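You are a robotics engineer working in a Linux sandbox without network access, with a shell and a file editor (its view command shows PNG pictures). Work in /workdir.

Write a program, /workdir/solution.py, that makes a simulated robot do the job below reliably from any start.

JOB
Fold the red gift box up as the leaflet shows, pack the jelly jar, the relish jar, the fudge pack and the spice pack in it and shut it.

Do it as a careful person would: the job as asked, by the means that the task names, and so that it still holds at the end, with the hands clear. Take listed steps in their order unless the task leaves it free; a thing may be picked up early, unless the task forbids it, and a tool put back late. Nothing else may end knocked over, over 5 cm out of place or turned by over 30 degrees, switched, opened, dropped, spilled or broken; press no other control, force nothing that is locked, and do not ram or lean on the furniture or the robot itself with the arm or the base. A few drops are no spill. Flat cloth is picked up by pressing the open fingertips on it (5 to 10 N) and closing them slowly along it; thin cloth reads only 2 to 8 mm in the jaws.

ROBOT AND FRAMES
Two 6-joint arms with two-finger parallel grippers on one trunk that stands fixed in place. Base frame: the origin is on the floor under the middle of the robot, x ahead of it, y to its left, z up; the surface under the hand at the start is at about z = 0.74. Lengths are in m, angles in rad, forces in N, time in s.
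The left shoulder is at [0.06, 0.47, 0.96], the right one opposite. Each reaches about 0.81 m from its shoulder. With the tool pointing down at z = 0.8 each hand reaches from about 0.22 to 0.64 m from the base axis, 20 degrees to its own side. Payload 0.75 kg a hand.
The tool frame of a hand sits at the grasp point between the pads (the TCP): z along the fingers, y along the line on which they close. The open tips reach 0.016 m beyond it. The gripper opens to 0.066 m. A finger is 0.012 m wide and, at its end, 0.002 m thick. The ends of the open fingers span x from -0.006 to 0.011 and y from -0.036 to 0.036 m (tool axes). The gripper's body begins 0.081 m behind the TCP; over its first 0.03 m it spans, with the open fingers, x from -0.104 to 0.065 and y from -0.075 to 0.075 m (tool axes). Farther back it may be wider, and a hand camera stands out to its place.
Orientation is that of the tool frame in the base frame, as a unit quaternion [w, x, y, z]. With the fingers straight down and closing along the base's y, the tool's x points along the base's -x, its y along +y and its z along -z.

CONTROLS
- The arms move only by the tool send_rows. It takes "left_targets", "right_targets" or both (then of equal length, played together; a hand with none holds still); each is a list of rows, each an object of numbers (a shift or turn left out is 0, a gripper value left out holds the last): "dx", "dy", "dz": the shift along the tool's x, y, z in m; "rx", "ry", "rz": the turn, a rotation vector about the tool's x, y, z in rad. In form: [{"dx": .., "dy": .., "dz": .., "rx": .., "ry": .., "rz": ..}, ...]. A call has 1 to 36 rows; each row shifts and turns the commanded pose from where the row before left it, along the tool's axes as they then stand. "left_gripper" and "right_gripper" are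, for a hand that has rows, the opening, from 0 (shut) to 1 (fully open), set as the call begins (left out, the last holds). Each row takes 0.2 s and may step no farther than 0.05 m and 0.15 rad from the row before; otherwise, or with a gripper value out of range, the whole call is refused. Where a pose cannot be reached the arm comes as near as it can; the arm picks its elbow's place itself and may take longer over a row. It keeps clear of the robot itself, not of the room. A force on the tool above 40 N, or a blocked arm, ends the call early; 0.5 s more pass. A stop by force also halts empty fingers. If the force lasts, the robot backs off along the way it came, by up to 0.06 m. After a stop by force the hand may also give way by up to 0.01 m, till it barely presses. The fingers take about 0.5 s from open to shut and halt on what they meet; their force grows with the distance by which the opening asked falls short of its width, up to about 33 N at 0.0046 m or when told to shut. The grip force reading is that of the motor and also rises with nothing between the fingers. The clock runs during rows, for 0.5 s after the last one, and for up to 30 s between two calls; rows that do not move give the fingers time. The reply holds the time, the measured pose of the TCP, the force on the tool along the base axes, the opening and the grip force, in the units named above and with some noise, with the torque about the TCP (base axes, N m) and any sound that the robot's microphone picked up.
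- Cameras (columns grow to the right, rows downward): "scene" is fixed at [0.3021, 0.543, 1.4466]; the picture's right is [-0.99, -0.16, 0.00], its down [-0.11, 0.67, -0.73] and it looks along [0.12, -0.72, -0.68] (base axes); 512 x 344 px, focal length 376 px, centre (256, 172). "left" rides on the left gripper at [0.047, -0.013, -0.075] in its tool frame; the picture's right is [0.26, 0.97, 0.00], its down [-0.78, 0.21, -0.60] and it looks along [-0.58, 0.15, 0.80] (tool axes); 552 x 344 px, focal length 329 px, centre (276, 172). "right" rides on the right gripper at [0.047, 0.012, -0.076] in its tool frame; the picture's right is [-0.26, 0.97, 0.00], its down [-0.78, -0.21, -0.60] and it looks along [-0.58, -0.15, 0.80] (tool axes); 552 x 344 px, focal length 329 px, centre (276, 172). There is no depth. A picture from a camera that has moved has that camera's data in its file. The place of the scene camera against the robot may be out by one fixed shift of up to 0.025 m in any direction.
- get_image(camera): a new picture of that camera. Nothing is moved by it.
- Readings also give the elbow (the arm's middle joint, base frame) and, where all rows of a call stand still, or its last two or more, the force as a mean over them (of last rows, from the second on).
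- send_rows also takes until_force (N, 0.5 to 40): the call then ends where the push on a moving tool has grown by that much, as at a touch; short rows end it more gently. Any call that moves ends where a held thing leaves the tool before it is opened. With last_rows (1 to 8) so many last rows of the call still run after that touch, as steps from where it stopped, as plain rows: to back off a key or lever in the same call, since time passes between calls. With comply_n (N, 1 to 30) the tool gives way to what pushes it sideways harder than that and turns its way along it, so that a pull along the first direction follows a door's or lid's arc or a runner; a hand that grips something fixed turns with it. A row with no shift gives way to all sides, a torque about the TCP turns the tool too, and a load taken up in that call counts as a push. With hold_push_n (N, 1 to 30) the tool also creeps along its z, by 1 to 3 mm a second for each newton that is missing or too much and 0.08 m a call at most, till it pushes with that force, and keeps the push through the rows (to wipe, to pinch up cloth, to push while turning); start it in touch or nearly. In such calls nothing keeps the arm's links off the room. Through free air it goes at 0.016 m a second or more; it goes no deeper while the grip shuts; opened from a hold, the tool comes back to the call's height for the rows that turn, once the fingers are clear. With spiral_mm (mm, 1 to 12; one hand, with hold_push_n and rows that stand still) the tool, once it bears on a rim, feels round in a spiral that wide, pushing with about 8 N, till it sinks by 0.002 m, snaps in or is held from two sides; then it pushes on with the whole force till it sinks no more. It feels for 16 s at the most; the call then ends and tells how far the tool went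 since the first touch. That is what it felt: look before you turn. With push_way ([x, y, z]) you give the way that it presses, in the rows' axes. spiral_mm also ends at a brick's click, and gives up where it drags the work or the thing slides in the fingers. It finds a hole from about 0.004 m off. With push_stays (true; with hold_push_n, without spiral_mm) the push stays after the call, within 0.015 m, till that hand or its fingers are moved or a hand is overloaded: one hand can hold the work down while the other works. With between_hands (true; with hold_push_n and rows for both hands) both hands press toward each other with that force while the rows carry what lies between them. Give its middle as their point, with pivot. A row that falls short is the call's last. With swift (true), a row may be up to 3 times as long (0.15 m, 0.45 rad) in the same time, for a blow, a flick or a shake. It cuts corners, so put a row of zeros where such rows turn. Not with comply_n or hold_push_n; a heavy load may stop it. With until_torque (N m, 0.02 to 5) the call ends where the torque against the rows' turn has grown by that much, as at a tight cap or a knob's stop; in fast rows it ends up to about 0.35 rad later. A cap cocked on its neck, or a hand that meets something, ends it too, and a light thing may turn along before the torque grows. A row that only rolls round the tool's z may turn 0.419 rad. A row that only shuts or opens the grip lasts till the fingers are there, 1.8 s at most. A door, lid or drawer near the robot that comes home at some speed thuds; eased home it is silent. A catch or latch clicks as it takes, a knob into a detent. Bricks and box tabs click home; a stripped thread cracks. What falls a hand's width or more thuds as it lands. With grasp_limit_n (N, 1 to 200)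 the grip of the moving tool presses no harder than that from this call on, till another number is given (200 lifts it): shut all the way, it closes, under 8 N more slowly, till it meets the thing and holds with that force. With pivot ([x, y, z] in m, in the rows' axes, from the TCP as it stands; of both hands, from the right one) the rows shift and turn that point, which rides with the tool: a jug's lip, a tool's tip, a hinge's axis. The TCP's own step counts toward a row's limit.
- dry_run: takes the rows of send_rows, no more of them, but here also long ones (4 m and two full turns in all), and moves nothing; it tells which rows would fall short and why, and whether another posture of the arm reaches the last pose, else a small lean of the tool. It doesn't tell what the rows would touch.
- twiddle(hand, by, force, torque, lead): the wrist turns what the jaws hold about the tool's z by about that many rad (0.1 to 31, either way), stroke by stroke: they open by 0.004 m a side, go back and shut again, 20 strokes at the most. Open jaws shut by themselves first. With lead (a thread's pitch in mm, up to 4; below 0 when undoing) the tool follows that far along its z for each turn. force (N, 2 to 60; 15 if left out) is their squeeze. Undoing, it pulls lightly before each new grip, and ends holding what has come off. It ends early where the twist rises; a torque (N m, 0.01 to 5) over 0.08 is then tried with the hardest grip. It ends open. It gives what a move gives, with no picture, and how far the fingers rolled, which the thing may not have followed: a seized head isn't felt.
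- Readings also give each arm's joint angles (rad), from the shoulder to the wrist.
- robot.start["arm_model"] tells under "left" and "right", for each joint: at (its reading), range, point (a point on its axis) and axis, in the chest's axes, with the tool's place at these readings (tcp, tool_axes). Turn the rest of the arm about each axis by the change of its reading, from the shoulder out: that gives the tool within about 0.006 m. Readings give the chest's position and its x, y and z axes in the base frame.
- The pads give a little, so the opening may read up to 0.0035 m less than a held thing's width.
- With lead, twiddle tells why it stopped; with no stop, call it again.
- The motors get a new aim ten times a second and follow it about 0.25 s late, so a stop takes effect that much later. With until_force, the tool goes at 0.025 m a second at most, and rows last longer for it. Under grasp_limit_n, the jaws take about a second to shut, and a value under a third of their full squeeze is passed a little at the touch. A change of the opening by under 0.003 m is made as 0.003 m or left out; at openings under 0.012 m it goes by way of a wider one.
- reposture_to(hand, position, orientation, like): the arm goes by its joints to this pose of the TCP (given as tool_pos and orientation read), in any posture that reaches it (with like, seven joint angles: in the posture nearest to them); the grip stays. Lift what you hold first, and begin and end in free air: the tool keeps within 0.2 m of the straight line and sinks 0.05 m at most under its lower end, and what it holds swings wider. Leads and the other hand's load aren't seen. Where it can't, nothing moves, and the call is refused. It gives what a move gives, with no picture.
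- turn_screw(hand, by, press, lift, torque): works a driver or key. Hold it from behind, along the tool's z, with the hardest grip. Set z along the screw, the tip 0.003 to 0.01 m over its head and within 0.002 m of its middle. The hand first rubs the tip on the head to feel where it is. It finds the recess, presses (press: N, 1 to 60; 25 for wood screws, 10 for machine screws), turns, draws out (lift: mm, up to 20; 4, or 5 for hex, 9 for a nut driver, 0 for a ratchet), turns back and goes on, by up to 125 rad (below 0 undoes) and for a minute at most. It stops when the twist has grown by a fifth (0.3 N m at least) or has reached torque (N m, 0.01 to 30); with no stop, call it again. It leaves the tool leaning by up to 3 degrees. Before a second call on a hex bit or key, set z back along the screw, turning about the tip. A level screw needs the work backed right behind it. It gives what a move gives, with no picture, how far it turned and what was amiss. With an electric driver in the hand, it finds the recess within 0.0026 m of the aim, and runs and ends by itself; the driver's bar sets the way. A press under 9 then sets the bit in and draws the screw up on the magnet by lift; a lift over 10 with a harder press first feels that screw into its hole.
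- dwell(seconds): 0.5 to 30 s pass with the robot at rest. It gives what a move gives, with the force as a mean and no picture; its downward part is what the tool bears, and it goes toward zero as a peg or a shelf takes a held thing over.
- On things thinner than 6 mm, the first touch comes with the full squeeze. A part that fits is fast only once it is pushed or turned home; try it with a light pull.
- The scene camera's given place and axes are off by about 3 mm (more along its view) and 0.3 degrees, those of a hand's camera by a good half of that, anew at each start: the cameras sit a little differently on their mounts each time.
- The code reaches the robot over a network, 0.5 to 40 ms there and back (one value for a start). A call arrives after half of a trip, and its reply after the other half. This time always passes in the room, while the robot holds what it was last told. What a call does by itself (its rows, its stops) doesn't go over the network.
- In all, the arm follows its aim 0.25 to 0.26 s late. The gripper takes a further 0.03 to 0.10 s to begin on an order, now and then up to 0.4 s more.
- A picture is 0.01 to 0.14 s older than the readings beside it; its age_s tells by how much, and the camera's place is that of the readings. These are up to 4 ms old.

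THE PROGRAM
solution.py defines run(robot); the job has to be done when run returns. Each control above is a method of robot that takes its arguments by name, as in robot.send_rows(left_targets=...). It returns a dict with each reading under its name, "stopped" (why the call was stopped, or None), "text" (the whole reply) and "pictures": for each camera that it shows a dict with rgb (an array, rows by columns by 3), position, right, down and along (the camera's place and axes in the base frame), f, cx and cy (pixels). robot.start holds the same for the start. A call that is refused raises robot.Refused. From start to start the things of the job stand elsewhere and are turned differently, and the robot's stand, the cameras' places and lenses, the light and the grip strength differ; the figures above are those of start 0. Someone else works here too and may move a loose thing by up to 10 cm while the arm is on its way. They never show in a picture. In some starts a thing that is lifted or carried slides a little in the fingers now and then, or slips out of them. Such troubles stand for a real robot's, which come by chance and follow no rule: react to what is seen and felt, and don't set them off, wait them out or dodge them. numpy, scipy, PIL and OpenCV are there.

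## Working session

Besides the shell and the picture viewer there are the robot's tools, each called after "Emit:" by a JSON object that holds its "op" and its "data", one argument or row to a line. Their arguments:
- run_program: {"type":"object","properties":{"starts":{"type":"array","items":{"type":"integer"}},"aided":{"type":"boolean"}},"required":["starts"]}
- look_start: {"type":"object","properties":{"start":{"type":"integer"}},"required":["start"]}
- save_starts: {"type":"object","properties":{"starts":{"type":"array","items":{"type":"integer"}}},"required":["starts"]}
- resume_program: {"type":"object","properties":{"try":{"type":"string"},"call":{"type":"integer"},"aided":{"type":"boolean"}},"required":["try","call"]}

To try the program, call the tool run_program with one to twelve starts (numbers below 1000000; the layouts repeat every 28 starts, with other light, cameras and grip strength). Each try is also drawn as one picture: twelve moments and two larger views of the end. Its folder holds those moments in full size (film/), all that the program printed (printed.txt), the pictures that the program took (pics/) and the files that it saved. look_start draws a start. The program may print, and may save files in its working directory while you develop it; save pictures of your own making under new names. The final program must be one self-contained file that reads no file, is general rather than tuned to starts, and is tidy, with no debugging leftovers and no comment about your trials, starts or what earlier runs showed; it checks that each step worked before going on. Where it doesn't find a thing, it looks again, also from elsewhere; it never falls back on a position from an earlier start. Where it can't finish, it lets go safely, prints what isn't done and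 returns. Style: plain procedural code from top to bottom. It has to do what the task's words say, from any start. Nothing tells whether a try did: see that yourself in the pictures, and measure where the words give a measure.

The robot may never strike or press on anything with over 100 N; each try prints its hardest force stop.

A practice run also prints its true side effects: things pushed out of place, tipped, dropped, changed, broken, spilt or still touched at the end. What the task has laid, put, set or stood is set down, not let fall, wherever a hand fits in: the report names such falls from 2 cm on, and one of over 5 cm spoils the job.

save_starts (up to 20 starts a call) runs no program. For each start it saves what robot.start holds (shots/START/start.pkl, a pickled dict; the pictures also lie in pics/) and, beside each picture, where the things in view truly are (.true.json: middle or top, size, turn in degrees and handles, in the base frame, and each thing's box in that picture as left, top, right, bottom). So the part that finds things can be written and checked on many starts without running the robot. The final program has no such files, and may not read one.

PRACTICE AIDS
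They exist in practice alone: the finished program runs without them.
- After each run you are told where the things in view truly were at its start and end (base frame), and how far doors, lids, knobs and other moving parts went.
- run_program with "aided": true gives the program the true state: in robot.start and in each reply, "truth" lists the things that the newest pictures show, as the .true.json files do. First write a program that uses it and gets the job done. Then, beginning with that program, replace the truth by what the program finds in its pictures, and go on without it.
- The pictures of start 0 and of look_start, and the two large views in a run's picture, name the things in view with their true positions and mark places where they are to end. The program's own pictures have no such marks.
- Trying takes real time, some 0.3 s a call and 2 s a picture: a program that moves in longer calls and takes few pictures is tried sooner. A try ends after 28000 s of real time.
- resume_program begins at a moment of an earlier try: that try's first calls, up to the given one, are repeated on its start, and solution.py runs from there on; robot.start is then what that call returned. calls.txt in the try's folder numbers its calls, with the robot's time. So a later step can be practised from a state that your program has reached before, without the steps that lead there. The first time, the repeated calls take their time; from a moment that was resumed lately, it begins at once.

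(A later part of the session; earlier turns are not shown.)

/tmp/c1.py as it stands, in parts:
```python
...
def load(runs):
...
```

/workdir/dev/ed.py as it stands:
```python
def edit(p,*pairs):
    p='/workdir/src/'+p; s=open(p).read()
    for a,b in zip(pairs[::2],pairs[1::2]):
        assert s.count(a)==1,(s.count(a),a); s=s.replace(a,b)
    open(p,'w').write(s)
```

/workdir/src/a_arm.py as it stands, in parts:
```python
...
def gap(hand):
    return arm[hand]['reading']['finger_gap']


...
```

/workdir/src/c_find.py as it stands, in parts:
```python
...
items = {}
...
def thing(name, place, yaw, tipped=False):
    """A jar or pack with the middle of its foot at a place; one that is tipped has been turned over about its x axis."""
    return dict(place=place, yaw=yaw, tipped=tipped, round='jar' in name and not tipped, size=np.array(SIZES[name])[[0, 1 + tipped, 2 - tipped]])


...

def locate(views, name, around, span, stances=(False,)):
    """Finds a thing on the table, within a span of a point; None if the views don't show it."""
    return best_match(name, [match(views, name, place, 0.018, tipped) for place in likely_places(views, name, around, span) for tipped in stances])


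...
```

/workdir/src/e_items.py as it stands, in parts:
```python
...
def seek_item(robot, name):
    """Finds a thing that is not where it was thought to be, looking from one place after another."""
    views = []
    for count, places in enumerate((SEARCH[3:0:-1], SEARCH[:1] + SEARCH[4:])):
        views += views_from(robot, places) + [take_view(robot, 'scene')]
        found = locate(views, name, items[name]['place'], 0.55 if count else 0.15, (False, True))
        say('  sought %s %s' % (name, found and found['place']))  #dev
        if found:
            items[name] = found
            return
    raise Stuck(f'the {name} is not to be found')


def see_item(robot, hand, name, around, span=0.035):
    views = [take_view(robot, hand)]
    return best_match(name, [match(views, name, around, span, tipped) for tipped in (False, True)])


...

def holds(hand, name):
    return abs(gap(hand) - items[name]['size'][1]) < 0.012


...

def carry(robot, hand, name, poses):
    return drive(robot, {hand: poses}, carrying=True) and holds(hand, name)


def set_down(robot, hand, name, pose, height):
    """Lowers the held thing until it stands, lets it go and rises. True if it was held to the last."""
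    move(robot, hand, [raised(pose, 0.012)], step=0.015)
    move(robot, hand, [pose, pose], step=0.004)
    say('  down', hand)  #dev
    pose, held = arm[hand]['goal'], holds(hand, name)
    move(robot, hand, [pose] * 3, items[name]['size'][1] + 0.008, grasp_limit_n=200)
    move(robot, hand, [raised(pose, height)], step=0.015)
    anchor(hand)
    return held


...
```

```bash
cd /workdir; cat src/d_fold.py
```

```text
# ---------------------------------------------------------------- basic moves

FLAT_PLACE, WORK_PLACE = np.array([0.28, 0.0, TABLE]), np.array([0.42, 0.0, TABLE])
SETTING = 12


def travel(robot, poses, gaps=None, height=0.10):
    """Takes one hand or both up, across and down to their poses, touching nothing."""
    def clear(pose):
        return raised(pose, max(0, TABLE + height - pose[0][2]))
    low = {hand: through(hand, [clear(arm[hand]['goal'])], 0.025) for hand in poses if arm[hand]['goal'][0][2] < TABLE + height - 0.005}
    if low:
        drive(robot, low)
    if not drive(robot, {hand: swing(hand, clear(pose)) + line(clear(pose), pose, 0.025) + [pose] for hand, pose in poses.items()}, gaps):
        raise Stuck('a hand met something on its way')
    for hand in poses:
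        anchor(hand)


def go_home(robot, hand, height=0.14):
    travel(robot, {hand: rest_pose(hand)}, {hand: FULL_GAP}, height)


def let_go(robot, hand, distance, opening=0.04):
    """Eases off, opens the fingers and draws back along them."""
    pose = arm[hand]['goal']
    move(robot, hand, [pose] * 2)
    move(robot, hand, [pose, pose, drawn_back(pose, distance)], opening, grasp_limit_n=200)
    anchor(hand)


def press(robot, poses, gaps=None, height=0.10, force=16):
    """Sets the fingertips of one hand or both on the card and presses down."""
    travel(robot, {hand: raised(pose, 0.01) for hand, pose in poses.items()}, gaps, height)
    paths = {hand: line(raised(pose, 0.01), pose, 0.005) + [pose] * 3 for hand, pose in poses.items()}
    drive(robot, paths, None, {hand: [DOWN * force * share for share in (0, 0, 0.4, 0.8, 1)] for hand in poses})
    for _ in range(3):
        lacks = {hand: force + 5 - arm[hand]['reading']['wrist_force'][2] for hand in poses}
        paths = {hand: [arm[hand]['goal']] * 3 for hand in poses if abs(lacks[hand]) > 6}
        if not paths:
            break
        drive(robot, paths, None, {hand: arm[hand]['push'] + DOWN * 0.7 * lacks[hand] for hand in paths})


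def bearing(hand, point):
    """Direction in degrees and distance of a point, or of many, from the hand's shoulder."""
    away = (point - forward(hand, arm[hand]['q'])[2][0])[..., :2]
    return np.degrees(np.arctan2(away[..., 1], away[..., 0])), np.linalg.norm(away, axis=-1)


def fingertips_on(hand, point):
    """The pose with the shut fingertips at a point, leaning away from the shoulder the more the farther off it is."""
    heading, distance = bearing(hand, point)
    return at_tip(point, yawed(heading) @ lean(hand, np.interp(distance, [0.42, 0.7], [5, 33]), 0))


def box_way(hand, vector):
    return box['axes'] @ (np.array(vector) * [1, SIDE[hand], 1])


def box_yaw():
    return np.degrees(turn_between(np.eye(3), box['axes'])[2])


def on_blank(hand):
    """The pose that presses on the flat back wall or, where that is too far off, on the side flap."""
    point = box['origin'] + box_way(hand, [0.11, 0.095, CARD])
    return fingertips_on(hand, point if bearing(hand, point)[1] < 0.65 else box['origin'] + box_way(hand, [0.04, 0.19, CARD]))


def on_side_flap(hand):
    """The pose with both open fingertips on the hand's flat side flap."""
    return in_box(hand, (0.0, 0.185, CARD), lean(hand, 0, 22, 90))


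def on_wall(hand):
    """The pose with both open fingertips on the top of the hand's side wall."""
    return in_box(hand, (-0.02, 0.097, 0.068), lean(hand, 0, 40, -90))


def drag(robot, place, flat):
    """Slides the box square to a place under the pressed fingertips of both hands."""
    start, yaw = box['origin'], box_yaw()
    count = int(np.ceil(max(np.linalg.norm(place - start) / 0.012, abs(yaw) / 3, 3)))
    paths, pushes = {}, {}
    for hand in HANDS:
        p, R = arm[hand]['goal']
        tip, paths[hand] = p + R @ TIP, []
        for share in np.arange(1, count + 1) / count:
            point = start + (place - start) * share + yawed(-share * yaw) @ (tip - start)
            paths[hand].append(fingertips_on(hand, point) if flat else at_tip(point, yawed(-share * yaw) @ R))
        pushes[hand] = arm[hand]['push'] + 4 * (point - tip) / max(np.linalg.norm(point - tip), 0.02)
    if drive(robot, paths, None, pushes):
        box.update(origin=place, axes=np.eye(3))
    drive(robot, {hand: through(hand, [arm[hand]['goal']] * 2 + [raised(arm[hand]['goal'], 0.02)], 0.01) for hand in HANDS})


def square_up(robot, place, hold, leeway=1):
    """Brings the box to a place where both hands can work on it; `hold` gives the pose in which a hand presses on it."""
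    for attempt in range(7):
        off = max(np.linalg.norm(box['origin'] - place) / 0.012, abs(box_yaw()) / 4)
        if off < max(leeway, 1 + attempt / 6):
            return
        aimed_at, flat = box['origin'], hold is on_blank
        press(robot, {hand: hold(hand) for hand in HANDS}, dict.fromkeys(HANDS, 0 if flat else 0.055), 0.12, 10)
        if measure([take_view(robot, 'scene')], ()) > 0.3 and np.linalg.norm(box['origin'] - aimed_at) < 0.012:
            drag(robot, place, flat)
        find_box(robot)
        say('  dragged')  #dev
    raise Stuck('the box does not slide to its place')


def arc(hinge, way, radius, angle):
    """A point of a flap that lay flat from its hinge in a direction (u, w), now folded up by an angle."""
    return np.array([*(np.array(hinge) + np.array(way) * radius * cos(angle)), CARD / 2 + radius * sin(angle)])


def prise(robot, hand, hinge, way, length, R, angle, force):
    """Lifts a flat flap by pressing a fingertip against its edge, while the other hand holds the box."""
    def tip(radius, a):
        return in_box(hand, arc(hinge, way, radius, a) - [0, 0, CARD / 2], R, FULL_GAP / 2)

    def inward(a):
        return box_way(hand, arc(hinge, way, 0, a) - arc(hinge, way, 1, a))
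    travel(robot, {hand: raised(tip(length + 0.008, 0), 0.012)}, {hand: FULL_GAP}, 0.07)
    look(robot, [hand])
    move(robot, hand, [tip(length + 0.008, 0)] * 2, step=0.006, push=DOWN * 4)
    move(robot, hand, [tip(length, 0)] * 3, step=0.003, push=DOWN * 6 + (force + 2) * inward(0))
    say('  butt', hand, 0.033)  #dev
    angles = np.linspace(4, angle, int(angle / 6) + 1)
    drive(robot, {hand: [tip(length - np.interp(a, [50, 85], [0, 0.008]), a) for a in angles]}, None,
          {hand: [force * np.interp(a, [30, 70], [1, 0]) * inward(a) for a in angles]})
    snap(robot, hand); say('  up', hand, 0.033)  #dev
    move(robot, hand, [tip(length + 0.004, angle * 0.65), tip(length + 0.022, angle * 0.45)], step=0.012)
    anchor(hand)


def pinch(robot, hand, pose):
    """Moves in and shuts the fingers on a panel. True if it is between them."""
    move(robot, hand, [pose], step=0.015)
    move(robot, hand, [pose] * 3, 0, grasp_limit_n=200)
    say('  pinch', hand)  #dev
    return 0.0008 < gap(hand) < 0.006


def take_hold(robot, hand, grip, distance, opening, height):
    """Pinches a standing panel at the pose that a function gives, coming from a distance along the fingers."""
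    for _ in range(3):
        travel(robot, {hand: drawn_back(grip(), distance)}, {hand: opening}, height)
        if pinch(robot, hand, grip()):
            return
        let_go(robot, hand, distance, opening)
        look(robot, [hand], 'front', 'back')
    raise Stuck(f'the {hand} hand gets no hold of the box')


# ---------------------------------------------------------------- the front and back walls

WAY = {'back': 1, 'front': -1}
# For each wall, rows of: its angle, its ear's angle and how far the box has slid ahead. The ear's angle keeps the wrist in its range.
BENDS = {'back': [(0, 48, 0), (30, 43, 0), (60, 28, 0.015), (90, 6, 0.07), (120, -16, 0.135), (146, -31, 0.14)],
         'front': [(0, 80, 0), (30, 76, 0), (60, 50, 0), (90, 12, 0), (120, -14, 0), (156, -34, 0)]}


def ear_grip(hand, end, wall, ear, ahead=0.0, inset=0.022):
    """The pose that holds the hand's ear of the front or back wall, with the creases at these angles and the box so far ahead."""
    side, way, name = SIDE[hand], WAY[end], f'{hand} {end} ear'
    R, shift = placements(box['origin'] + [ahead, 0, 0], box['axes'], {end: wall, name: ear})[name][:2]
    return at_tip(R @ [way * 0.105, side * (0.095 + inset), CARD / 2] + shift, R @ axes_from([-way * sin(36), -side * cos(36), 0], [0, 0, way * side]))


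def take_ear(robot, hand, end):
    """Lifts an ear of a flat wall and pinches it."""
    def along_ear(inset):
        p, R = ear_grip(hand, end, 0, box['angles'][name], inset=inset)
        return at_tip(p + R @ TIP, ear_grip(hand, end, 0, held_at)[1])
    other, name, held_at = OTHER[hand], f'{hand} {end} ear', BENDS[end][0][1]
    press(robot, {other: in_box(other, (WAY[end] * 0.085, 0.085, CARD), lean(other, 10, 20))}, {other: 0}, 0.12, 21)
    for _ in range(6):
        if box['angles'][name] < 35:
            prise(robot, hand, (WAY[end] * 0.09, 0.095), (0, 1), 0.0595, lean(hand, 0, 14), 100 if end == 'back' else 124, 10)
            box['angles'][name] = 48 if end == 'back' else 62
        before = along_ear(0.075)
        drive(robot, {hand: swing(hand, raised(before, 0.03)) + line(raised(before, 0.03), before, 0.015)}, {hand: 0.04})
        anchor(hand)
        if look(robot, [hand], name)[name] >= 35:
            move(robot, hand, [along_ear(0.075), along_ear(0.04)], step=0.012)
            move(robot, hand, [ear_grip(hand, end, 0, held_at, inset=inset) for inset in (0.03, 0.022)], 0.016, step=0.005)
            if pinch(robot, hand, arm[hand]['goal']):
                go_home(robot, other, 0.12)
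                return
            let_go(robot, hand, 0.06)
    raise Stuck(f'the {end} wall cannot be lifted')


def fold_wall(robot, hand, end):
    """Bends the front or back wall past upright by its ear, so that it springs back to about upright."""
    def carried(wall):
        return raised(ear_grip(hand, end, wall, np.interp(wall, walls, ears), np.interp(wall, walls, aheads)), 0.002)
    walls, ears, aheads = np.array(BENDS[end]).T
    take_ear(robot, hand, end)
    moving(lambda s: dict(box['angles'], **{end: walls[-1] * s}))  #dev
    move(robot, hand, [carried(wall) for wall in np.linspace(0, walls[-1], 27)[1:]])
    box['origin'], aheads = box['origin'] + [aheads[-1], 0, 0], 0 * aheads
    wait(robot, SETTING)
    snap(robot, 'scene'); say('  held', hand)  #dev
    moving(lambda s: dict(box['angles'], **{end: walls[-1] + (90 - walls[-1]) * s}))  #dev
    move(robot, hand, [carried(wall) for wall in np.linspace(walls[-1], 90, 10)[1:]])
    box['angles'].update({end: 0.65 * walls[-1] - 14, f'{hand} {end} ear': 7})
    let_go(robot, hand, 0.06)
    if find_box(robot, end)[end] < 60:
        raise Stuck(f'the {end} wall does not stay up')


# ---------------------------------------------------------------- the ears

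def front_grip(hand):
    R, shift = box_panels(front=89)['front'][:2]
    return at_tip(R @ [-0.102, SIDE[hand] * 0.047, CARD / 2] + shift, R @ axes_from([cos(30), -SIDE[hand] * sin(30), 0], [0, 0, -SIDE[hand]]))


def hold_front(robot, hand):
    """Pinches the front wall from above and presses it down, which holds the box for the other hand."""
    take_hold(robot, hand, lambda: front_grip(hand), 0.05, 0.04, 0.13)
    move(robot, hand, [arm[hand]['goal']] * 3, push=DOWN * 13)


def sweep(robot, hand, poses, approach, height):
    """Pushes a flap round with the shut fingers, holds it until the crease has set and draws back."""
    travel(robot, {hand: approach}, {hand: 0}, height)
    move(robot, hand, poses[:1], step=0.02)
    move(robot, hand, poses)
    wait(robot, SETTING)
    snap(robot, 'scene'); say('  over', hand)  #dev
    back = poses[::-2][:4]
    move(robot, hand, back + [drawn_back(back[-1], 0.06)])


def fold_ear(robot, hand, end):
    way, poses = WAY[end], []
    hinge = way * (0.064 + 0.026 * cos(box['angles'][end]))
    for a in np.linspace(-25, 143, 17):
        point = (hinge - way * 0.047 * sin(a), 0.095 + 0.047 * cos(a), 0.027)
        if end == 'back':
            poses.append(in_box(hand, point, lean(hand, np.interp(a, [40, 110], [5, 14]), 51, np.interp(a, [30, 120], [190, 165]))))
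        else:
            poses.append(in_box(hand, point, lean(hand, 0, 22, -80)))
    box['angles'][f'{hand} {end} ear'] = 90
    sweep(robot, hand, poses, drawn_back(poses[0], 0.05), 0.13)


def fold_ears(robot, hand):
    """Folds in both ears on the hand's side, while the other hand holds the box."""
    hold_front(robot, OTHER[hand])
    look(robot, [hand])
    ends = ['back', 'front']
    for _ in range(3):
        for end in ends:
            fold_ear(robot, hand, end)
        travel(robot, {hand: in_box(hand, (-0.01, 0.17, 0.13), lean(hand, 0, 10, 90))}, {hand: FULL_GAP}, 0.13)
        angles = look(robot, [hand], hand + ' back ear', hand + ' front ear')
        ends = [end for end in ('back', 'front') if angles[f'{hand} {end} ear'] < 55]
        if not ends:
            return
    raise Stuck(f'the {hand} ears do not stay in')


# ---------------------------------------------------------------- the side walls

def back_grip(hand, angle):
    R, shift = box_panels(back=angle)['back'][:2]
    return at_tip(R @ [0.141, SIDE[hand] * 0.068, CARD / 2] + shift, R @ axes_from([-sin(18), -SIDE[hand] * cos(18), 0], [0, 0, -SIDE[hand]]))


def lean_back_wall(robot, hand, angle):
    move(robot, hand, [arm[hand]['goal']] * 2 + [back_grip(hand, a) for a in np.linspace(box['angles']['back'], angle, 4)], push=DOWN * 9)
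    box['angles']['back'] = angle


def hold_back(robot, hand):
    """Pinches the lid's lower corner from the side and presses it down. The lid leans out a little, for the side flap to pass its wing."""
    take_hold(robot, hand, lambda: back_grip(hand, box['angles']['back']), 0.10, 0.05, 0.13)
    lean_back_wall(robot, hand, 87)


def astride(hand, w, z, tilt, opening=FULL_GAP):
    """The pose with the fingers closing across the side wall and the outer fingertip at (w, z)."""
    ahead = np.interp(tilt, [30, 50], [14, 4])
    return in_box(hand, (-0.026, w, z), turn([0, np.radians(-ahead), 0]) @ lean(hand, 0, tilt), opening / 2)


def lift_side(robot, hand):
    """Lifts the side flap's edge far enough for a finger to get under it."""
    for u in (-0.04, -0.03, -0.045, -0.035, -0.04):
        prise(robot, hand, (u, 0.1667), (0, 1), 0.0668, lean(hand, 0, 14), 60, 9)
        box['angles'].update({hand + ' top': 3, hand + ' inner': 7})
        look(robot, [hand], hand + ' inner')
        if face(hand + ' inner', box_panels())[:, 2].max() > TABLE + 0.011:
            return
    raise Stuck(f'the {hand} side flap cannot be lifted')


def push_outer(robot, hand):
    """Slides the lower finger under the lifted flap and pushes the outer wall upright, from where it springs half back."""
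    def under(radius, angle, tilt):
        return astride(hand, 0.0998 + radius * cos(angle), radius * sin(angle), tilt)
    travel(robot, {hand: astride(hand, 0.262, 0.006, 55)}, {hand: FULL_GAP}, 0.06)
    move(robot, hand, [astride(hand, 0.21, 0.005, 55), under(0.085, 4, 55)], step=0.012)
    move(robot, hand, [under(*point) for point in ((0.07, 11, 55), (0.056, 26, 55), (0.052, 45, 48), (0.05, 68, 38), (0.048, 87, 30))],
         step=0.01, push=box_way(hand, [0, -2, 0]))
    wait(robot, SETTING / 2)
    snap(robot, 'scene'); say('  up', hand, 0.033)  #dev
    move(robot, hand, [under(0.05, 68, 38), under(0.055, 38, 52), astride(hand, 0.20, 0.022, 55), astride(hand, 0.245, 0.022, 55)], step=0.015)
    anchor(hand)
    box['angles'].update({hand + ' outer': 30, hand + ' top': 0, hand + ' inner': 5})


def raise_side(robot, hand):
    for _ in range(3):
        lift_side(robot, hand)
        push_outer(robot, hand)
        if look(robot, [hand], hand + ' outer', hand + ' inner')[hand + ' outer'] > 15:
            return
    raise Stuck(f'the {hand} side wall cannot be raised')


def roll_side(robot, hand):
    """Folds the inner wall over with the upper finger while the lower one takes the outer wall. The finger strokes
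    toward the free edge as it folds, which draws the narrow top of the wall over too."""
    def over(outer, inner, radius, tilt, opening):
        top = outer + 0.3 * (inner - outer)
        w = 0.0983 + 0.0649 * cos(outer) + 0.0068 * cos(top) + radius * cos(inner) + CARD / 2 * sin(inner)
        z = CARD / 2 + 0.0649 * sin(outer) + 0.0068 * sin(top) + radius * sin(inner) - CARD / 2 * cos(inner)
        return astride(hand, w + opening * cos(tilt), z - opening * sin(tilt), tilt, opening)
    nudging = box_way(hand, [0, -1, 0])
    move(robot, hand, [over(26, 32, 0.088, 50, FULL_GAP), over(20, 26, 0.082, 46, FULL_GAP), over(21, 30, 0.06, 46, FULL_GAP)], FULL_GAP, 0.015)
    say('  under', hand, -0.033)  #dev
    for stage in ([(26, 38, 0.056, 46), (42, 58, 0.056, 45), (60, 80, 0.055, 42), (72, 98, 0.049, 38)],
                  [(80, 118, 0.042, 35), (85, 138, 0.039, 35)], [(87, 160, 0.042, 32), (88, 182, 0.046, 30)]):
        move(robot, hand, [over(*point, FULL_GAP) for point in stage], step=0.008, push=nudging)
        snap(robot, 'scene'); say('  over', hand, -0.033)  #dev
    for inner, radius, tilt, opening in ((202, 0.049, 20, 0.054), (225, 0.052, 8, 0.042), (248, 0.053, 0, 0.026)):
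        free = move(robot, hand, [over(88, inner, radius, tilt, opening)], opening, step=0.008, push=nudging)
        snap(robot, 'scene'); say('  down %d' % inner, hand, -opening / 2)  #dev
        if not free or arm[hand]['reading']['wrist_force'][2] > 22:
            raise Stuck(f'the {hand} inner wall is caught on its way down')


def lock_side(robot, hand):
    """Pinches the folded side wall and slides down it until the tabs click home. The hand keeps its hold of the wall."""
    wide, higher, high, low = (astride(hand, 0.0953 + opening / 2, z, 0, opening)
                               for z, opening in ((0.013, 0.026), (0.028, 0.009), (0.014, 0.009), (0.005, 0.009)))
    sounds.clear()
    move(robot, hand, [wide] * 4, 0.026, push=DOWN * 5)
    for attempt, squeeze in enumerate((5, 9, 12, 7)):
        if attempt:
            move(robot, hand, [low] * 3 + [higher] * 2, 0.013, 0.008)
        move(robot, hand, [higher if attempt else high] * 4, 0, grasp_limit_n=200)
        say('  pinched', hand)  #dev
        move(robot, hand, [arm[hand]['goal']] * 3, 0, grasp_limit_n=squeeze)
        move(robot, hand, [low] * 3, step=0.003, push=DOWN * (5 + squeeze))
        move(robot, hand, [low] * 3, 0, push=DOWN * 12, grasp_limit_n=200)
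        snap(robot, hand); say('  slid', hand)  #dev
        if 'click' in sounds:
            box['angles'].update({hand + ' outer': 90, hand + ' top': 80, hand + ' inner': 100}, back=91)
            return
    raise Stuck(f'the tabs of the {hand} wall do not click home')


def fold_tray(robot):
    """Steps 2 to 5 of the leaflet."""
    find_box(robot)
    square_up(robot, FLAT_PLACE, on_blank)
    mark('flat')  #dev
    fold_wall(robot, 'left', 'back')
    mark('back')  #dev
    square_up(robot, WORK_PLACE, on_side_flap, 1.7)
    mark('work')  #dev
    fold_wall(robot, 'right', 'front')
    square_up(robot, WORK_PLACE, on_side_flap)
    mark('front')  #dev
    fold_ears(robot, 'left')
    let_go(robot, 'right', 0.06)
    find_box(robot)
    mark('lears')  #dev
    fold_ears(robot, 'right')
    mark('rears')  #dev
    raise_side(robot, 'right')
    mark('router')  #dev
    let_go(robot, 'left', 0.06)
    snap(robot, 'scene', 'left'); say('  let go', 'left')  #dev
    go_home(robot, 'left')
    look(robot, HANDS, 'back')
    hold_back(robot, 'left')
    look(robot, ['right'])
    mark('held')  #dev
    roll_side(robot, 'right')
    lean_back_wall(robot, 'left', 93)
    mark('rolled')  #dev
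    lock_side(robot, 'right')
    mark('right')  #dev
    let_go(robot, 'left', 0.11)
    go_home(robot, 'left')
    look(robot, ['left'])
    raise_side(robot, 'left')
    mark('louter')  #dev
    roll_side(robot, 'left')
    lock_side(robot, 'left')
    for hand in HANDS:
        let_go(robot, hand, 0.085)
    box['angles']['front'] = 89
    angles = find_box(robot, 'left outer', 'right outer')
    if min(angles['left outer'], angles['right outer']) < 80:
        raise Stuck('a side wall has come open again')
```

```bash
cd /workdir; grep -n "dict(place" dev/mock2.py | cut -c1-200; python3 - <<'E'
exec(open('/workdir/dev/ed.py').read())
edit('c_find.py',"""def locate(views, name, around, span, stances=(False,)):""","""def stances(name):
    return (False, True) if 'jar' in name else (False,)


def locate(views, name, around, span):""","for tipped in stances])","for tipped in stances(name)])",
"one that is tipped has been turned over about its x axis","a jar that is tipped lies on its side, along its y axis")
edit('e_items.py',"0.15, (False, True))","0.15)","for tipped in (False, True)])","for tipped in stances(name)])",
"""def holds(hand, name):
    return abs(gap(hand) - items[name]['size'][1]) < 0.012""","""def holds(hand):
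    return 0.015 < gap(hand) < 0.052""","[pose] * 3, items[name]['size'][1] + 0.008","[pose] * 3, max(gap(hand), 0.035) + 0.009")
s=open('src/e_items.py').read()
s=s.replace("holds(hand, name)","holds(hand)").replace("carry(robot, hand, name, ","carry(robot, hand, ").replace("set_down(robot, hand, name, ","set_down(robot, hand, ")
open('src/e_items.py','w').write(s)
E
grep -n "holds\|set_down\|carry" dev/mock2.py | cut -c1-220; sed -n '/^def swing/,/^def /p;/^def inverse/,/^def /p;/^def posture/,/^def /p' src/a_arm.py; sed -n '/^def drive/,/^def move/p' src/a_arm.py
```

```text
28:            p,R=arm[h]['goal']; items[M['held']]=dict(place=np.r_[(p+R@PAD)[:2],TABLE],yaw=np.degrees(np.arctan2(R[1,1],R[0,1]))+90); M['held']=None
27:        if who[-2]=='set_down':
def inverse(hand, pose, q):
    """Joint angles near q for a tool pose, and the distance by which they miss it."""
    q = np.array(q, float)
    low, high = np.array(arm[hand]['model']['range'])[JOINTS].T + [[0.03], [-0.03]]
    for _ in range(60):
        p, R, points, axes = forward(hand, q)
        miss = np.r_[pose[0] - p, 0.2 * R @ turn_between(R, pose[1])]
        if np.linalg.norm(miss) < 2e-5:
            break
        J = np.hstack([np.cross(axes, p - points), 0.2 * axes]).T
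        for _ in range(2):
            step = J.T @ np.linalg.solve(J @ J.T + 1e-5 * np.eye(6), miss)
            J = J * np.where(step > 0, q[JOINTS] < high, q[JOINTS] > low)
        q[JOINTS] = np.clip(q[JOINTS] + step * 0.3 / max(0.3, np.abs(step).max()), low, high)
    return q, np.linalg.norm(miss)


def posture(hand, pose):
def posture(hand, pose):
    """Joint angles for a pose with the elbow up and the wrist bent down; None if there are none."""
    for roll in (0.0, 1.8, -1.8):
        q, miss = inverse(hand, pose, [0.7, 0.4, 0, 1.3, 0, 1.2, roll])
        if miss < 0.001 and q[5] > 0 and abs(q[4]) < 2.3:
            return q
    return None


def read_pose(hand):
def swing(hand, pose, start=None):
    """Rows of poses along a straight line, the wrist turning the way that its joints allow."""
    start = start or arm[hand]['goal']
    q0, q1 = inverse(hand, start, arm[hand]['q'])[0], posture(hand, pose)
    if q1 is None:
        raise Stuck(f'the {hand} hand cannot reach {np.round(pose[0], 2)}')
    shares = np.linspace(0, 1, 61)
    fine = [(start[0] + (pose[0] - start[0]) * s, forward(hand, q0 + (q1 - q0) * s)[1]) for s in shares]
    cost = np.cumsum([0] + [max(np.linalg.norm(b[0] - a[0]) / 0.04, np.linalg.norm(turn_between(a[1], b[1])) / 0.12, 1e-6)
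                            for a, b in zip(fine, fine[1:])])
    marks = np.interp(np.linspace(0, cost[-1], int(np.ceil(cost[-1])) + 1)[1:-1], cost, shares)
    return [(start[0] + (pose[0] - start[0]) * s, forward(hand, q0 + (q1 - q0) * s)[1]) for s in marks] + [pose]


def rows_for(hand, poses, pushes):
def drive(robot, paths, gaps=None, pushes=None, carrying=False, **options):
    """Plays rows of poses for one hand or both, with the given finger gaps. True unless it was stopped.
    A hand's push is the force that it is to exert: one for each row, or one that it takes up over the first three."""
    count = max(len(poses) for poses in paths.values())
    forces = {}
    for hand in paths:
        push, held = np.array((pushes or {}).get(hand, (0, 0, 0)), float), arm[hand]['push']
        forces[hand] = list(push) if push.ndim == 2 else [held + (push - held) * share for share in np.linspace(0, 1, min(count, 3) + 1)[1:]]
    first, stops = 0, 0
    while first < count:
        call, part = dict(options), slice(first, min(count, first + 36))
        for hand, poses in paths.items():
            call[hand + '_targets'] = rows_for(hand, (poses + poses[-1:] * count)[part], (forces[hand] + forces[hand][-1:] * count)[part])
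            if gaps and hand in gaps:
                call[hand + '_gripper'] = float(np.clip(gaps[hand] / FULL_GAP, 0, 1))
        reply = robot.send_rows(**call)
        take_readings(reply)
        if reply['stopped'] or 'reach' in reply['text']:
            for hand in paths:
                restart_from_reading(hand)
        if reply['stopped']:
            for hand in set(HANDS) - set(paths):
                renew_push(robot, hand)
        card_slid_off = re.search(r'row (\d+).*left the tool', reply['stopped'] or '')
        if card_slid_off and not carrying and stops < 3:
            first, stops = first + int(card_slid_off[1]) - 1, stops + 1
        elif reply['stopped']:
            return False
        else:
            first = part.stop
    return True


def renew_push(robot, hand):
    """A stop makes both hands go slack: the one that stood still takes up its push again."""
    push = arm[hand]['push']
    restart_from_reading(hand)
    if push.any():
        move(robot, hand, [arm[hand]['goal']] * 4, push=push)


def move(robot, hand, poses, opening=None, step=0.035, push=(0, 0, 0), **options):
```

```bash
cd /workdir; python3 - <<'E'
import pickle,numpy as np
np.set_printoptions(precision=3,suppress=True,linewidth=200)
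M=pickle.load(open('runs/054_start22/moves.pkl','rb'))
for m in M:
    if m['n']>=83: r=m['r']; print(m['n'],np.array(r['left_tool_pos']),np.array(r['left_joint angles']),np.array(r['right_tool_pos']),r['stopped'])
E
sed -n '/== lears/,$p' runs/054_start7/dev.txt | cut -c1-170 | tail -42
```

```text
85 [0.399 0.131 0.765] [0.698 0.648 0.    1.676 0.34  0.691 0.424] [ 0.369 -0.094  0.758] None
86 [0.394 0.119 0.765] [0.723 0.658 0.    1.653 0.333 0.703 0.468] [ 0.369 -0.094  0.758] None
87 [0.391 0.047 0.827] [0.834 0.667 0.    1.391 0.255 0.904 0.668] [ 0.37  -0.094  0.758] None
89 [0.399 0.118 0.825] [0.717 0.546 0.    1.618 0.29  0.838 0.511] [ 0.37  -0.094  0.758] None
90 [0.398 0.118 0.825] [0.717 0.546 0.    1.62  0.291 0.838 0.511] [ 0.37  -0.094  0.758] None
91 [0.4   0.137 0.896] [0.682 0.394 0.    1.613 0.267 0.986 0.522] [ 0.37  -0.094  0.758] None
92 [0.298 0.268 0.926] [ 0.682 -0.133  0.     2.194  0.042  0.942 -0.089] [ 0.37  -0.094  0.758] None
93 [0.298 0.268 0.926] [ 0.682 -0.133  0.     2.194  0.042  0.942 -0.089] [ 0.369 -0.094  0.759] None
94 [0.298 0.268 0.926] [ 0.681 -0.133  0.     2.194  0.042  0.942 -0.089] [ 0.346 -0.127  0.798] None
95 [0.297 0.269 0.926] [ 0.681 -0.133  0.     2.196  0.042  0.942 -0.089] [ 0.357 -0.12   0.882] None
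96 [0.297 0.269 0.926] [ 0.681 -0.134  0.     2.196  0.042  0.942 -0.089] [ 0.302 -0.27   0.924] None
   BAD 284 look share 0.77 err [-4.8  0.7 -0.4] front-15 *back+0 lfe-13 rfe-8
287 513s   pinch [89.1 68.3 73.9] g1.8 [-14.   5.   5.] back=72 lfe=103 rfe=98? ro=30 rt=3 ri=8 | 412 7 742 y0 t0
   see 290 look share 0.57 err [-3.5  2.1 -0.8] front-15 lfe-13 rfe-8
290 515s == held back=87 lfe=103 rfe=98? ro=30 rt=3 ri=8 | 412 7 741 y0 t0
291 517s   under [-32.2 217.9  56.4] g66.0 [-7. -3.  6.] back=87 lfe=103 rfe=98? ro=34 rt=3 ri=8 | 412 7 742 y0 t0
293 521s   over [-35.9 115.1 115.3] g66.0 [-7. -7.  3.] back=87 lfe=103? rfe=98 ro=76 rt=8 ri=13 | 412 7 741 y0 t0
295 522s   over [-35.8  76.3  96.9] g65.8 [-7. -8.  6.] back=87 lfe=103? rfe=98 rt=20 ri=27 | 412 7 741 y0 t0
297 524s   over [-33.6  53.3  71. ] g66.0 [-4. -6.  7.] back=87 lfe=103? rfe=98 rt=67 ri=26 | 412 8 741 y0 t0
299 526s   down 202 [-33.2  51.   53. ] g54.1 [-8. -9.  4.] back=87 lfe=103? rfe=98 rt=87 ri=26 | 412 8 741 y0 t0
301 527s   down 225 [-29.   57.6  34.4] g39.8 [-5. -8.  6.] back=87 lfe=103? rfe=93 rt=99 ri=40 | 412 10 741 y0 t0
303 528s   down 248 [-28.5  71.5  21.7] g26.0 [ -7. -10.   6.] back=87 lfe=103? rt=99 ri=61 | 413 10 741 y0 t0
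304 530s == rolled lid=3 lfe=103? rt=99 ri=61 | 413 10 741 y0 t0
306 533s   pinched [-25.5  92.5  18.2] g8.3 [ 2.  7. -1.] lid=3 lfe=103? rt=71 ri=109 | 414 11 741 y0 t0
   ! call 308 ['<lambda>', 'lock_side', 'move'] ['heard: click, click']
310 537s   slid [-24.   92.5   9.6] g8.6 [ 5.  8. 23.] front=84 lid=3 lfe=103? rt=80 ri=100 | 414 11 741 y1 t0
310 537s == right front=84 lid=3 lfe=103? rt=80 ri=100 | 414 11 741 y1 t0
   see 316 look share 0.83 err [-3.6 -0.2  0.2] front-11 lfe-13
   see 319 look share 0.82 err [-3.1 -1.3 -0.1] front-11 lfe-13
321 550s   butt [-40.9 234.5  -0.4] g66.0 [-11.  19.  10.] front=84 lfe=103 rt=81 ri=100 | 415 10 742 y0 t0
323 553s   up [-38.9 203.6  53.2] g66.0 [-9.  9.  2.] front=84 lfe=103 lo=12 lt=21 li=18 rt=81 ri=100 | 415 9 742 y0 t0
   see 326 look share 0.85 err [-3.  -0.3 -0.5] front-11 lfe-13 *li+2
331 570s   up [-19.7 106.2  48. ] g66.0 [-0.  6.  7.] front=84 lfe=103 lo=80 lt=-7 li=-4 rt=81 ri=100 | 416 8 742 y-1 t0
   see 334 look share 0.79 err [-2.7  0.5  0.2] front-11 lfe-13 *lo+0 *li-2
334 572s == louter front=84 lfe=103 lo=33 li=2 rt=81 ri=100 | 416 8 742 y-1 t0
335 575s   under [-33.5 218.5  55.4] g65.8 [-7.  2.  5.] front=84 lfe=103 lo=33 li=2 rt=81 ri=100 | 416 8 742 y-1 t0
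337 579s   over [-35.4 116.7 116.1] g65.8 [-3.  3. -4.] front=84 lfe=103 lo=78 lt=4 li=5 rt=81 ri=100 | 416 8 742 y-1 t0
339 580s   over [-32.5  81.2  97.4] g65.5 [-8. 10.  5.] front=84 lfe=103 lt=17 li=14 rt=81 ri=100 | 416 8 742 y-1 t0
341 582s   over [-32.9  55.5  70.7] g65.8 [-7.  7.  4.] front=84 lfe=103 lt=76 li=13 rt=81 ri=100 | 416 8 742 y-1 t0
343 583s   down 202 [-30.4  51.3  58. ] g54.1 [-8.  8.  8.] front=84 lfe=105 lt=66 li=41 rt=81 ri=100 | 416 8 742 y-1 t0
   ! call 344 ['<lambda>', 'roll_side', 'move'] ['stopped in row 2 (left hand): the held thing left the tool; the commanded pose is now the measured one']
347 587s   down 225 [-29.9  57.9  34.6] g40.0 [-5.  4. -1.] front=84 lt=78 li=61 rt=81 ri=99 | 416 8 742 y-1 t0
349 589s   down 248 [-27.2  72.7  23.7] g24.2 [-8. 11.  5.] front=84 lt=82 li=80 rt=81 ri=99 | 418 7 742 y-2 t0
351 592s   pinched [-29.   93.3  11.9] g8.3 [ 2. -5. -8.] front=84 lt=68 li=112 rt=81 ri=99 | 417 7 742 y-2 t0
355 596s   slid [-25.1  93.4   6.2] g8.3 [-0.  1. 17.] front=84 lt=70 li=110 rt=81 ri=99 | 418 7 742 y-2 t0
357 599s   pinched [-27.5  93.7  25.9] g8.3 [ 4. -8. -3.] front=84 lt=69 li=111 rt=82 ri=99 | 416 8 742 y-1 t0
361 604s   slid [-27.6  93.9   3. ] g8.3 [ 2. -4.  3.] front=84 lt=76 li=104 rt=82 ri=99 | 416 8 742 y-1 t0
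363 608s   pinched [-28.3  94.5  24. ] g8.3 [ 0. -2. -3.] front=84 lt=71 li=109 rt=82 ri=99 | 415 9 742 y-1 t0
367 612s   slid [-28.5  94.5   3.3] g8.3 [ 2. -4.  4.] front=84 lt=78 li=102 rt=82 ri=98 | 415 9 742 y-1 t0
369 616s   pinched [-27.9  95.1  24. ] g8.3 [ 1. -1. -3.] front=84 lt=72 li=108 rt=82 ri=98 | 415 9 742 y-1 t0
373 621s   slid [-28.1  94.8   2.9] g8.3 [-1.  2. 18.] front=84 lt=76 li=104 rt=82 ri=98 | 415 9 742 y-1 t0
   ! call 379 ['<lambda>', 'let_go', 'move'] ["right hand out of reach, approached as far as the arm can: row 1 (row 1: the arm can't take that pose from this posture; sh
381 633s END lo=51 lt=44 li=65 rt=82 ri=97 | 407 7 741 y-2 t0
```

```bash
cd /workdir; ls; wc -l src/*; cat dev/mock2.py
```

```text
dev
exp
old
pics
runs
shots
solution.py
src
start0
v
  282 src/a_arm.py
  353 src/b_see.py
  252 src/c_find.py
  416 src/d_fold.py
  290 src/e_items.py
  138 src/f_lid.py
  108 src/z_dev.py
 1839 total
"""Offline dry run of the whole dev solution on a layout: reach, joint steps, clearances."""
import sys, json, pickle, numpy as np
exec(open('/workdir/solution.py').read())
frame=axes_from
exec(open('/workdir/dev/geo.py').read())
N=int(sys.argv[1]); WHAT=sys.argv[2] if len(sys.argv)>2 else 'all'
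def parts(h):
    o=hand_parts(h,*arm[h]['goal'],gap(h))
    pts=forward(h,arm[h]['q'])[2]; o['fore']=cyl(pts[2],pts[4],0.035); o['upper']=cyl(pts[1],pts[2],0.045); return o
def panels(angles=None):
    pl=placements(box['origin'],box['axes'],box['angles'] if angles is None else angles)
    return {n:np.vstack([face(n,pl,0),face(n,pl,CARD)]) for n in PANELS}
def item_hulls():
    o={}
    for n,it in items.items():
        if n==M.get('held'): continue
        s=SIZES[n]
        o[n]=cyl(it['place'],it['place']+[0,0,s[2]],s[0]/2) if 'jar' in n else boxpts((-s[0]/2,s[0]/2),(-s[1]/2,s[1]/2),(0,s[2]))@yawed(it['yaw']).T+it['place']
    return o
M=dict(time=0,last=None)
def drive(robot,paths,gaps=None,pushes=None,**o):
    n=max(len(p) for p in paths.values()); M['time']+=0.2*n+0.5; who=[f.name for f in traceback.extract_stack()[-5:-1]]
    for h in gaps or {}:
        arm[h]['reading']['finger_gap']=gaps[h]
        if gaps[h]==0 and who[-2]=='pick': M['held']=M['name']; M['hh']=h; arm[h]['reading']['finger_gap']=SIZES[M['name']][1]
        if gaps[h]==0 and who[-2]=='pinch': arm[h]['reading']['finger_gap']=0.002
        if who[-2]=='set_down':
            p,R=arm[h]['goal']; items[M['held']]=dict(place=np.r_[(p+R@PAD)[:2],TABLE],yaw=np.degrees(np.arctan2(R[1,1],R[0,1]))+90); M['held']=None
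    if who[-2]=='lock_side': sounds.append('click')
    worst={}
    def w(k,v): worst[k]=min(worst.get(k,(999,)),v)
    for i in range(n):
        for h,ps in paths.items():
            pose=ps[min(i,len(ps)-1)]; q,miss=inverse(h,pose,arm[h]['q'])
            if miss>0.001: w((h,'UNREACHABLE',''),(-round(miss*1000),i))
            if np.abs(q-arm[h]['q']).max()>0.45: w((h,'JUMP',''),(-round(np.abs(q-arm[h]['q']).max()*100),i))
            if abs(q[5])<0.15: w((h,'q5',''),(round(abs(q[5])*100),i))
            low,high=np.array(arm[h]['model']['range']).T; mg=np.minimum(q-low,high-q); mg[2]=9
            if mg.min()<0.1: w((h,'lim%d'%mg.argmin(),''),(round(mg.min()*100),i))
            arm[h].update(q=q,goal=pose); arm[h]['reading'].update({'joint angles':q,'tool_pos':forward(h,q)[0],'wrist_force':[0,0,20]})
        P={h:parts(h) for h in HANDS}; found=[('hands',)+c for c in clear(P['left'],P['right'],0.012)]
        B=panels(M['angles'](i/max(n-1,1)) if M.get('angles') else None); I=item_hulls()
        for h in paths:
            body={k:v for k,v in P[h].items() if k[:2] not in('f+','f-')}
            found+=[(h,)+c for c in clear(P[h],{'plat':PLAT},0.008)]
            found+=[(h,k,'table',round((v[:,2].min()-TABLE)*1000)) for k,v in body.items() if v[:,2].min()<TABLE+0.006]
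            found+=[(h,)+c for c in clear(P[h] if 'travel' in who or M.get('stage') else body,B,0.005)]
            found+=[(h,)+c for c in clear(P[h],I,0.003)]
            if M.get('held') and h==M['hh']:
                p,R=arm[h]['goal']; c=p+R@PAD; s=SIZES[M['held']]; c=c-[0,0,0.022 if 'jar' in M['held'] else 0.013]
                H={'held':cyl(c,c+[0,0,s[2]],s[0]/2) if 'jar' in M['held'] else boxpts((-s[0]/2,s[0]/2),(-s[1]/2,s[1]/2),(0,s[2]))@yawed(np.degrees(np.arctan2(R[1,1],R[0,1]))+90).T+c}
                found+=[(h,)+c for c in clear(H,{**I,**{k:v for k,v in B.items() if k!='floor'}},0.004)]
        for f in found: w(f[:3],(f[3],i))
    M['angles']=None
    if worst: print('   ? %s %d rows'%('>'.join(x for x in who if x not in('<lambda>','g','move')),n),'; '.join('%s %s/%s %d@%d'%(k[0][0],abbr(k[1]),abbr(k[2]),*v) for k,v in worst.items()))
    return True
class Fake:
    Refused=KeyboardInterrupt
    def __init__(s): s.start=pickle.load(open('/workdir/shots/%d/start.pkl'%N,'rb'))
    def dwell(s,seconds): M['time']+=seconds; return {}
robot=Fake(); set_up(robot)
anchor=lambda h:None; moving=lambda f:M.update(angles=f); snap=lambda *a:None; take_view=lambda *a:None; measure=lambda *a:1
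true_pose=lambda h:arm[h]['goal']
def say(l,*a):
    if 'took' in l or 'drew' in l or 'sought' in l: print('%.0fs'%M['time'],l,a)
def mark(l): print('%.0fs =='%M['time'],l)
def look(robot,hands,*d):
    if 'front' in d and box['angles'].get('front')==12: box['angles']['front']=26
    for h in HANDS:
        if h+' inner' in d and box['angles'].get(h+' inner')==7: box['angles'][h+' inner']=25
    for n in CREASES: box['angles'].setdefault(n,0)
    return box['angles']
def find_box(robot,*d): views_from(robot,LOOKOUTS[:1]); return look(robot,[],*d)
def see_item(robot,hand,name,around,span=0): M['name']=name; return dict(items[name]) if span==0 else None
def seek_item(robot,name):
    views_from(robot,SEARCH[3:0:-1]); h=hand_for(name); items[name]['place']=items[name]['place']+0.055*unit([0.3,SIDE[h]*table[h][0],TABLE]-items[name]['place'])
t=json.load(open('/workdir/shots/%d/pics/000_scene.true.json'%N)); t=t['things'] if isinstance(t,dict) else t
for c in ('left','right'):
    u=json.load(open('/workdir/shots/%d/pics/000_%s.true.json'%(N,c))); t+=u['things'] if isinstance(u,dict) else u
note({'truth':t})
for n in SIZES:
    items[n]=thing(n,np.r_[TRUTH[n]['centre'][:2],TABLE],TRUTH[n]['yaw']) if n in TRUTH else thing(n,np.array([0.45,0.2,TABLE]),0)
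o,B=truth_box(); box.update(origin=o,axes=B,angles=dict.fromkeys(CREASES,0))
for h in HANDS:
    used=max([0.235]+[SIDE[h]*i['place'][1] for i in items.values()]); table[h]=used,(used+0.035 if h=='right' and N in(6,8,10,12,13,19,24) else 0.45)
table['leaflet']=np.array([[1.1,0,TABLE]])
print('start',N,np.round(o[:2],3),round(box_yaw()),*['%s %.2f %.2f'%(n[:3],*i['place'][:2]) for n,i in items.items()])
try:
    views_from(robot,SURVEY+SEARCH[:4] if WHAT=='all' else SEARCH[3:4]); mark('survey')
    M['stage']=1; clear_table(robot); M['stage']=0; print('parked',*['%s %.2f %.2f %.0f'%(n[:3],*i['place'][:2],i['yaw']) for n,i in items.items()])
    if WHAT=='all': fold_tray(robot)
    else:
        find_box(robot); square_up(robot,FLAT_PLACE,on_blank)
        box['origin']=np.array([0.43,0,TABLE]); box['angles'].update({'front':89,'back':90,**{h+n:90 for h in HANDS for n in(' outer',' top',' inner',' front ear',' back ear')}})
    M['stage']=1; pack_all(robot); M['stage']=0
    if WHAT=='all': shut_lid(robot)
except Stuck as e: print('STUCK',e)
mark('end')
```

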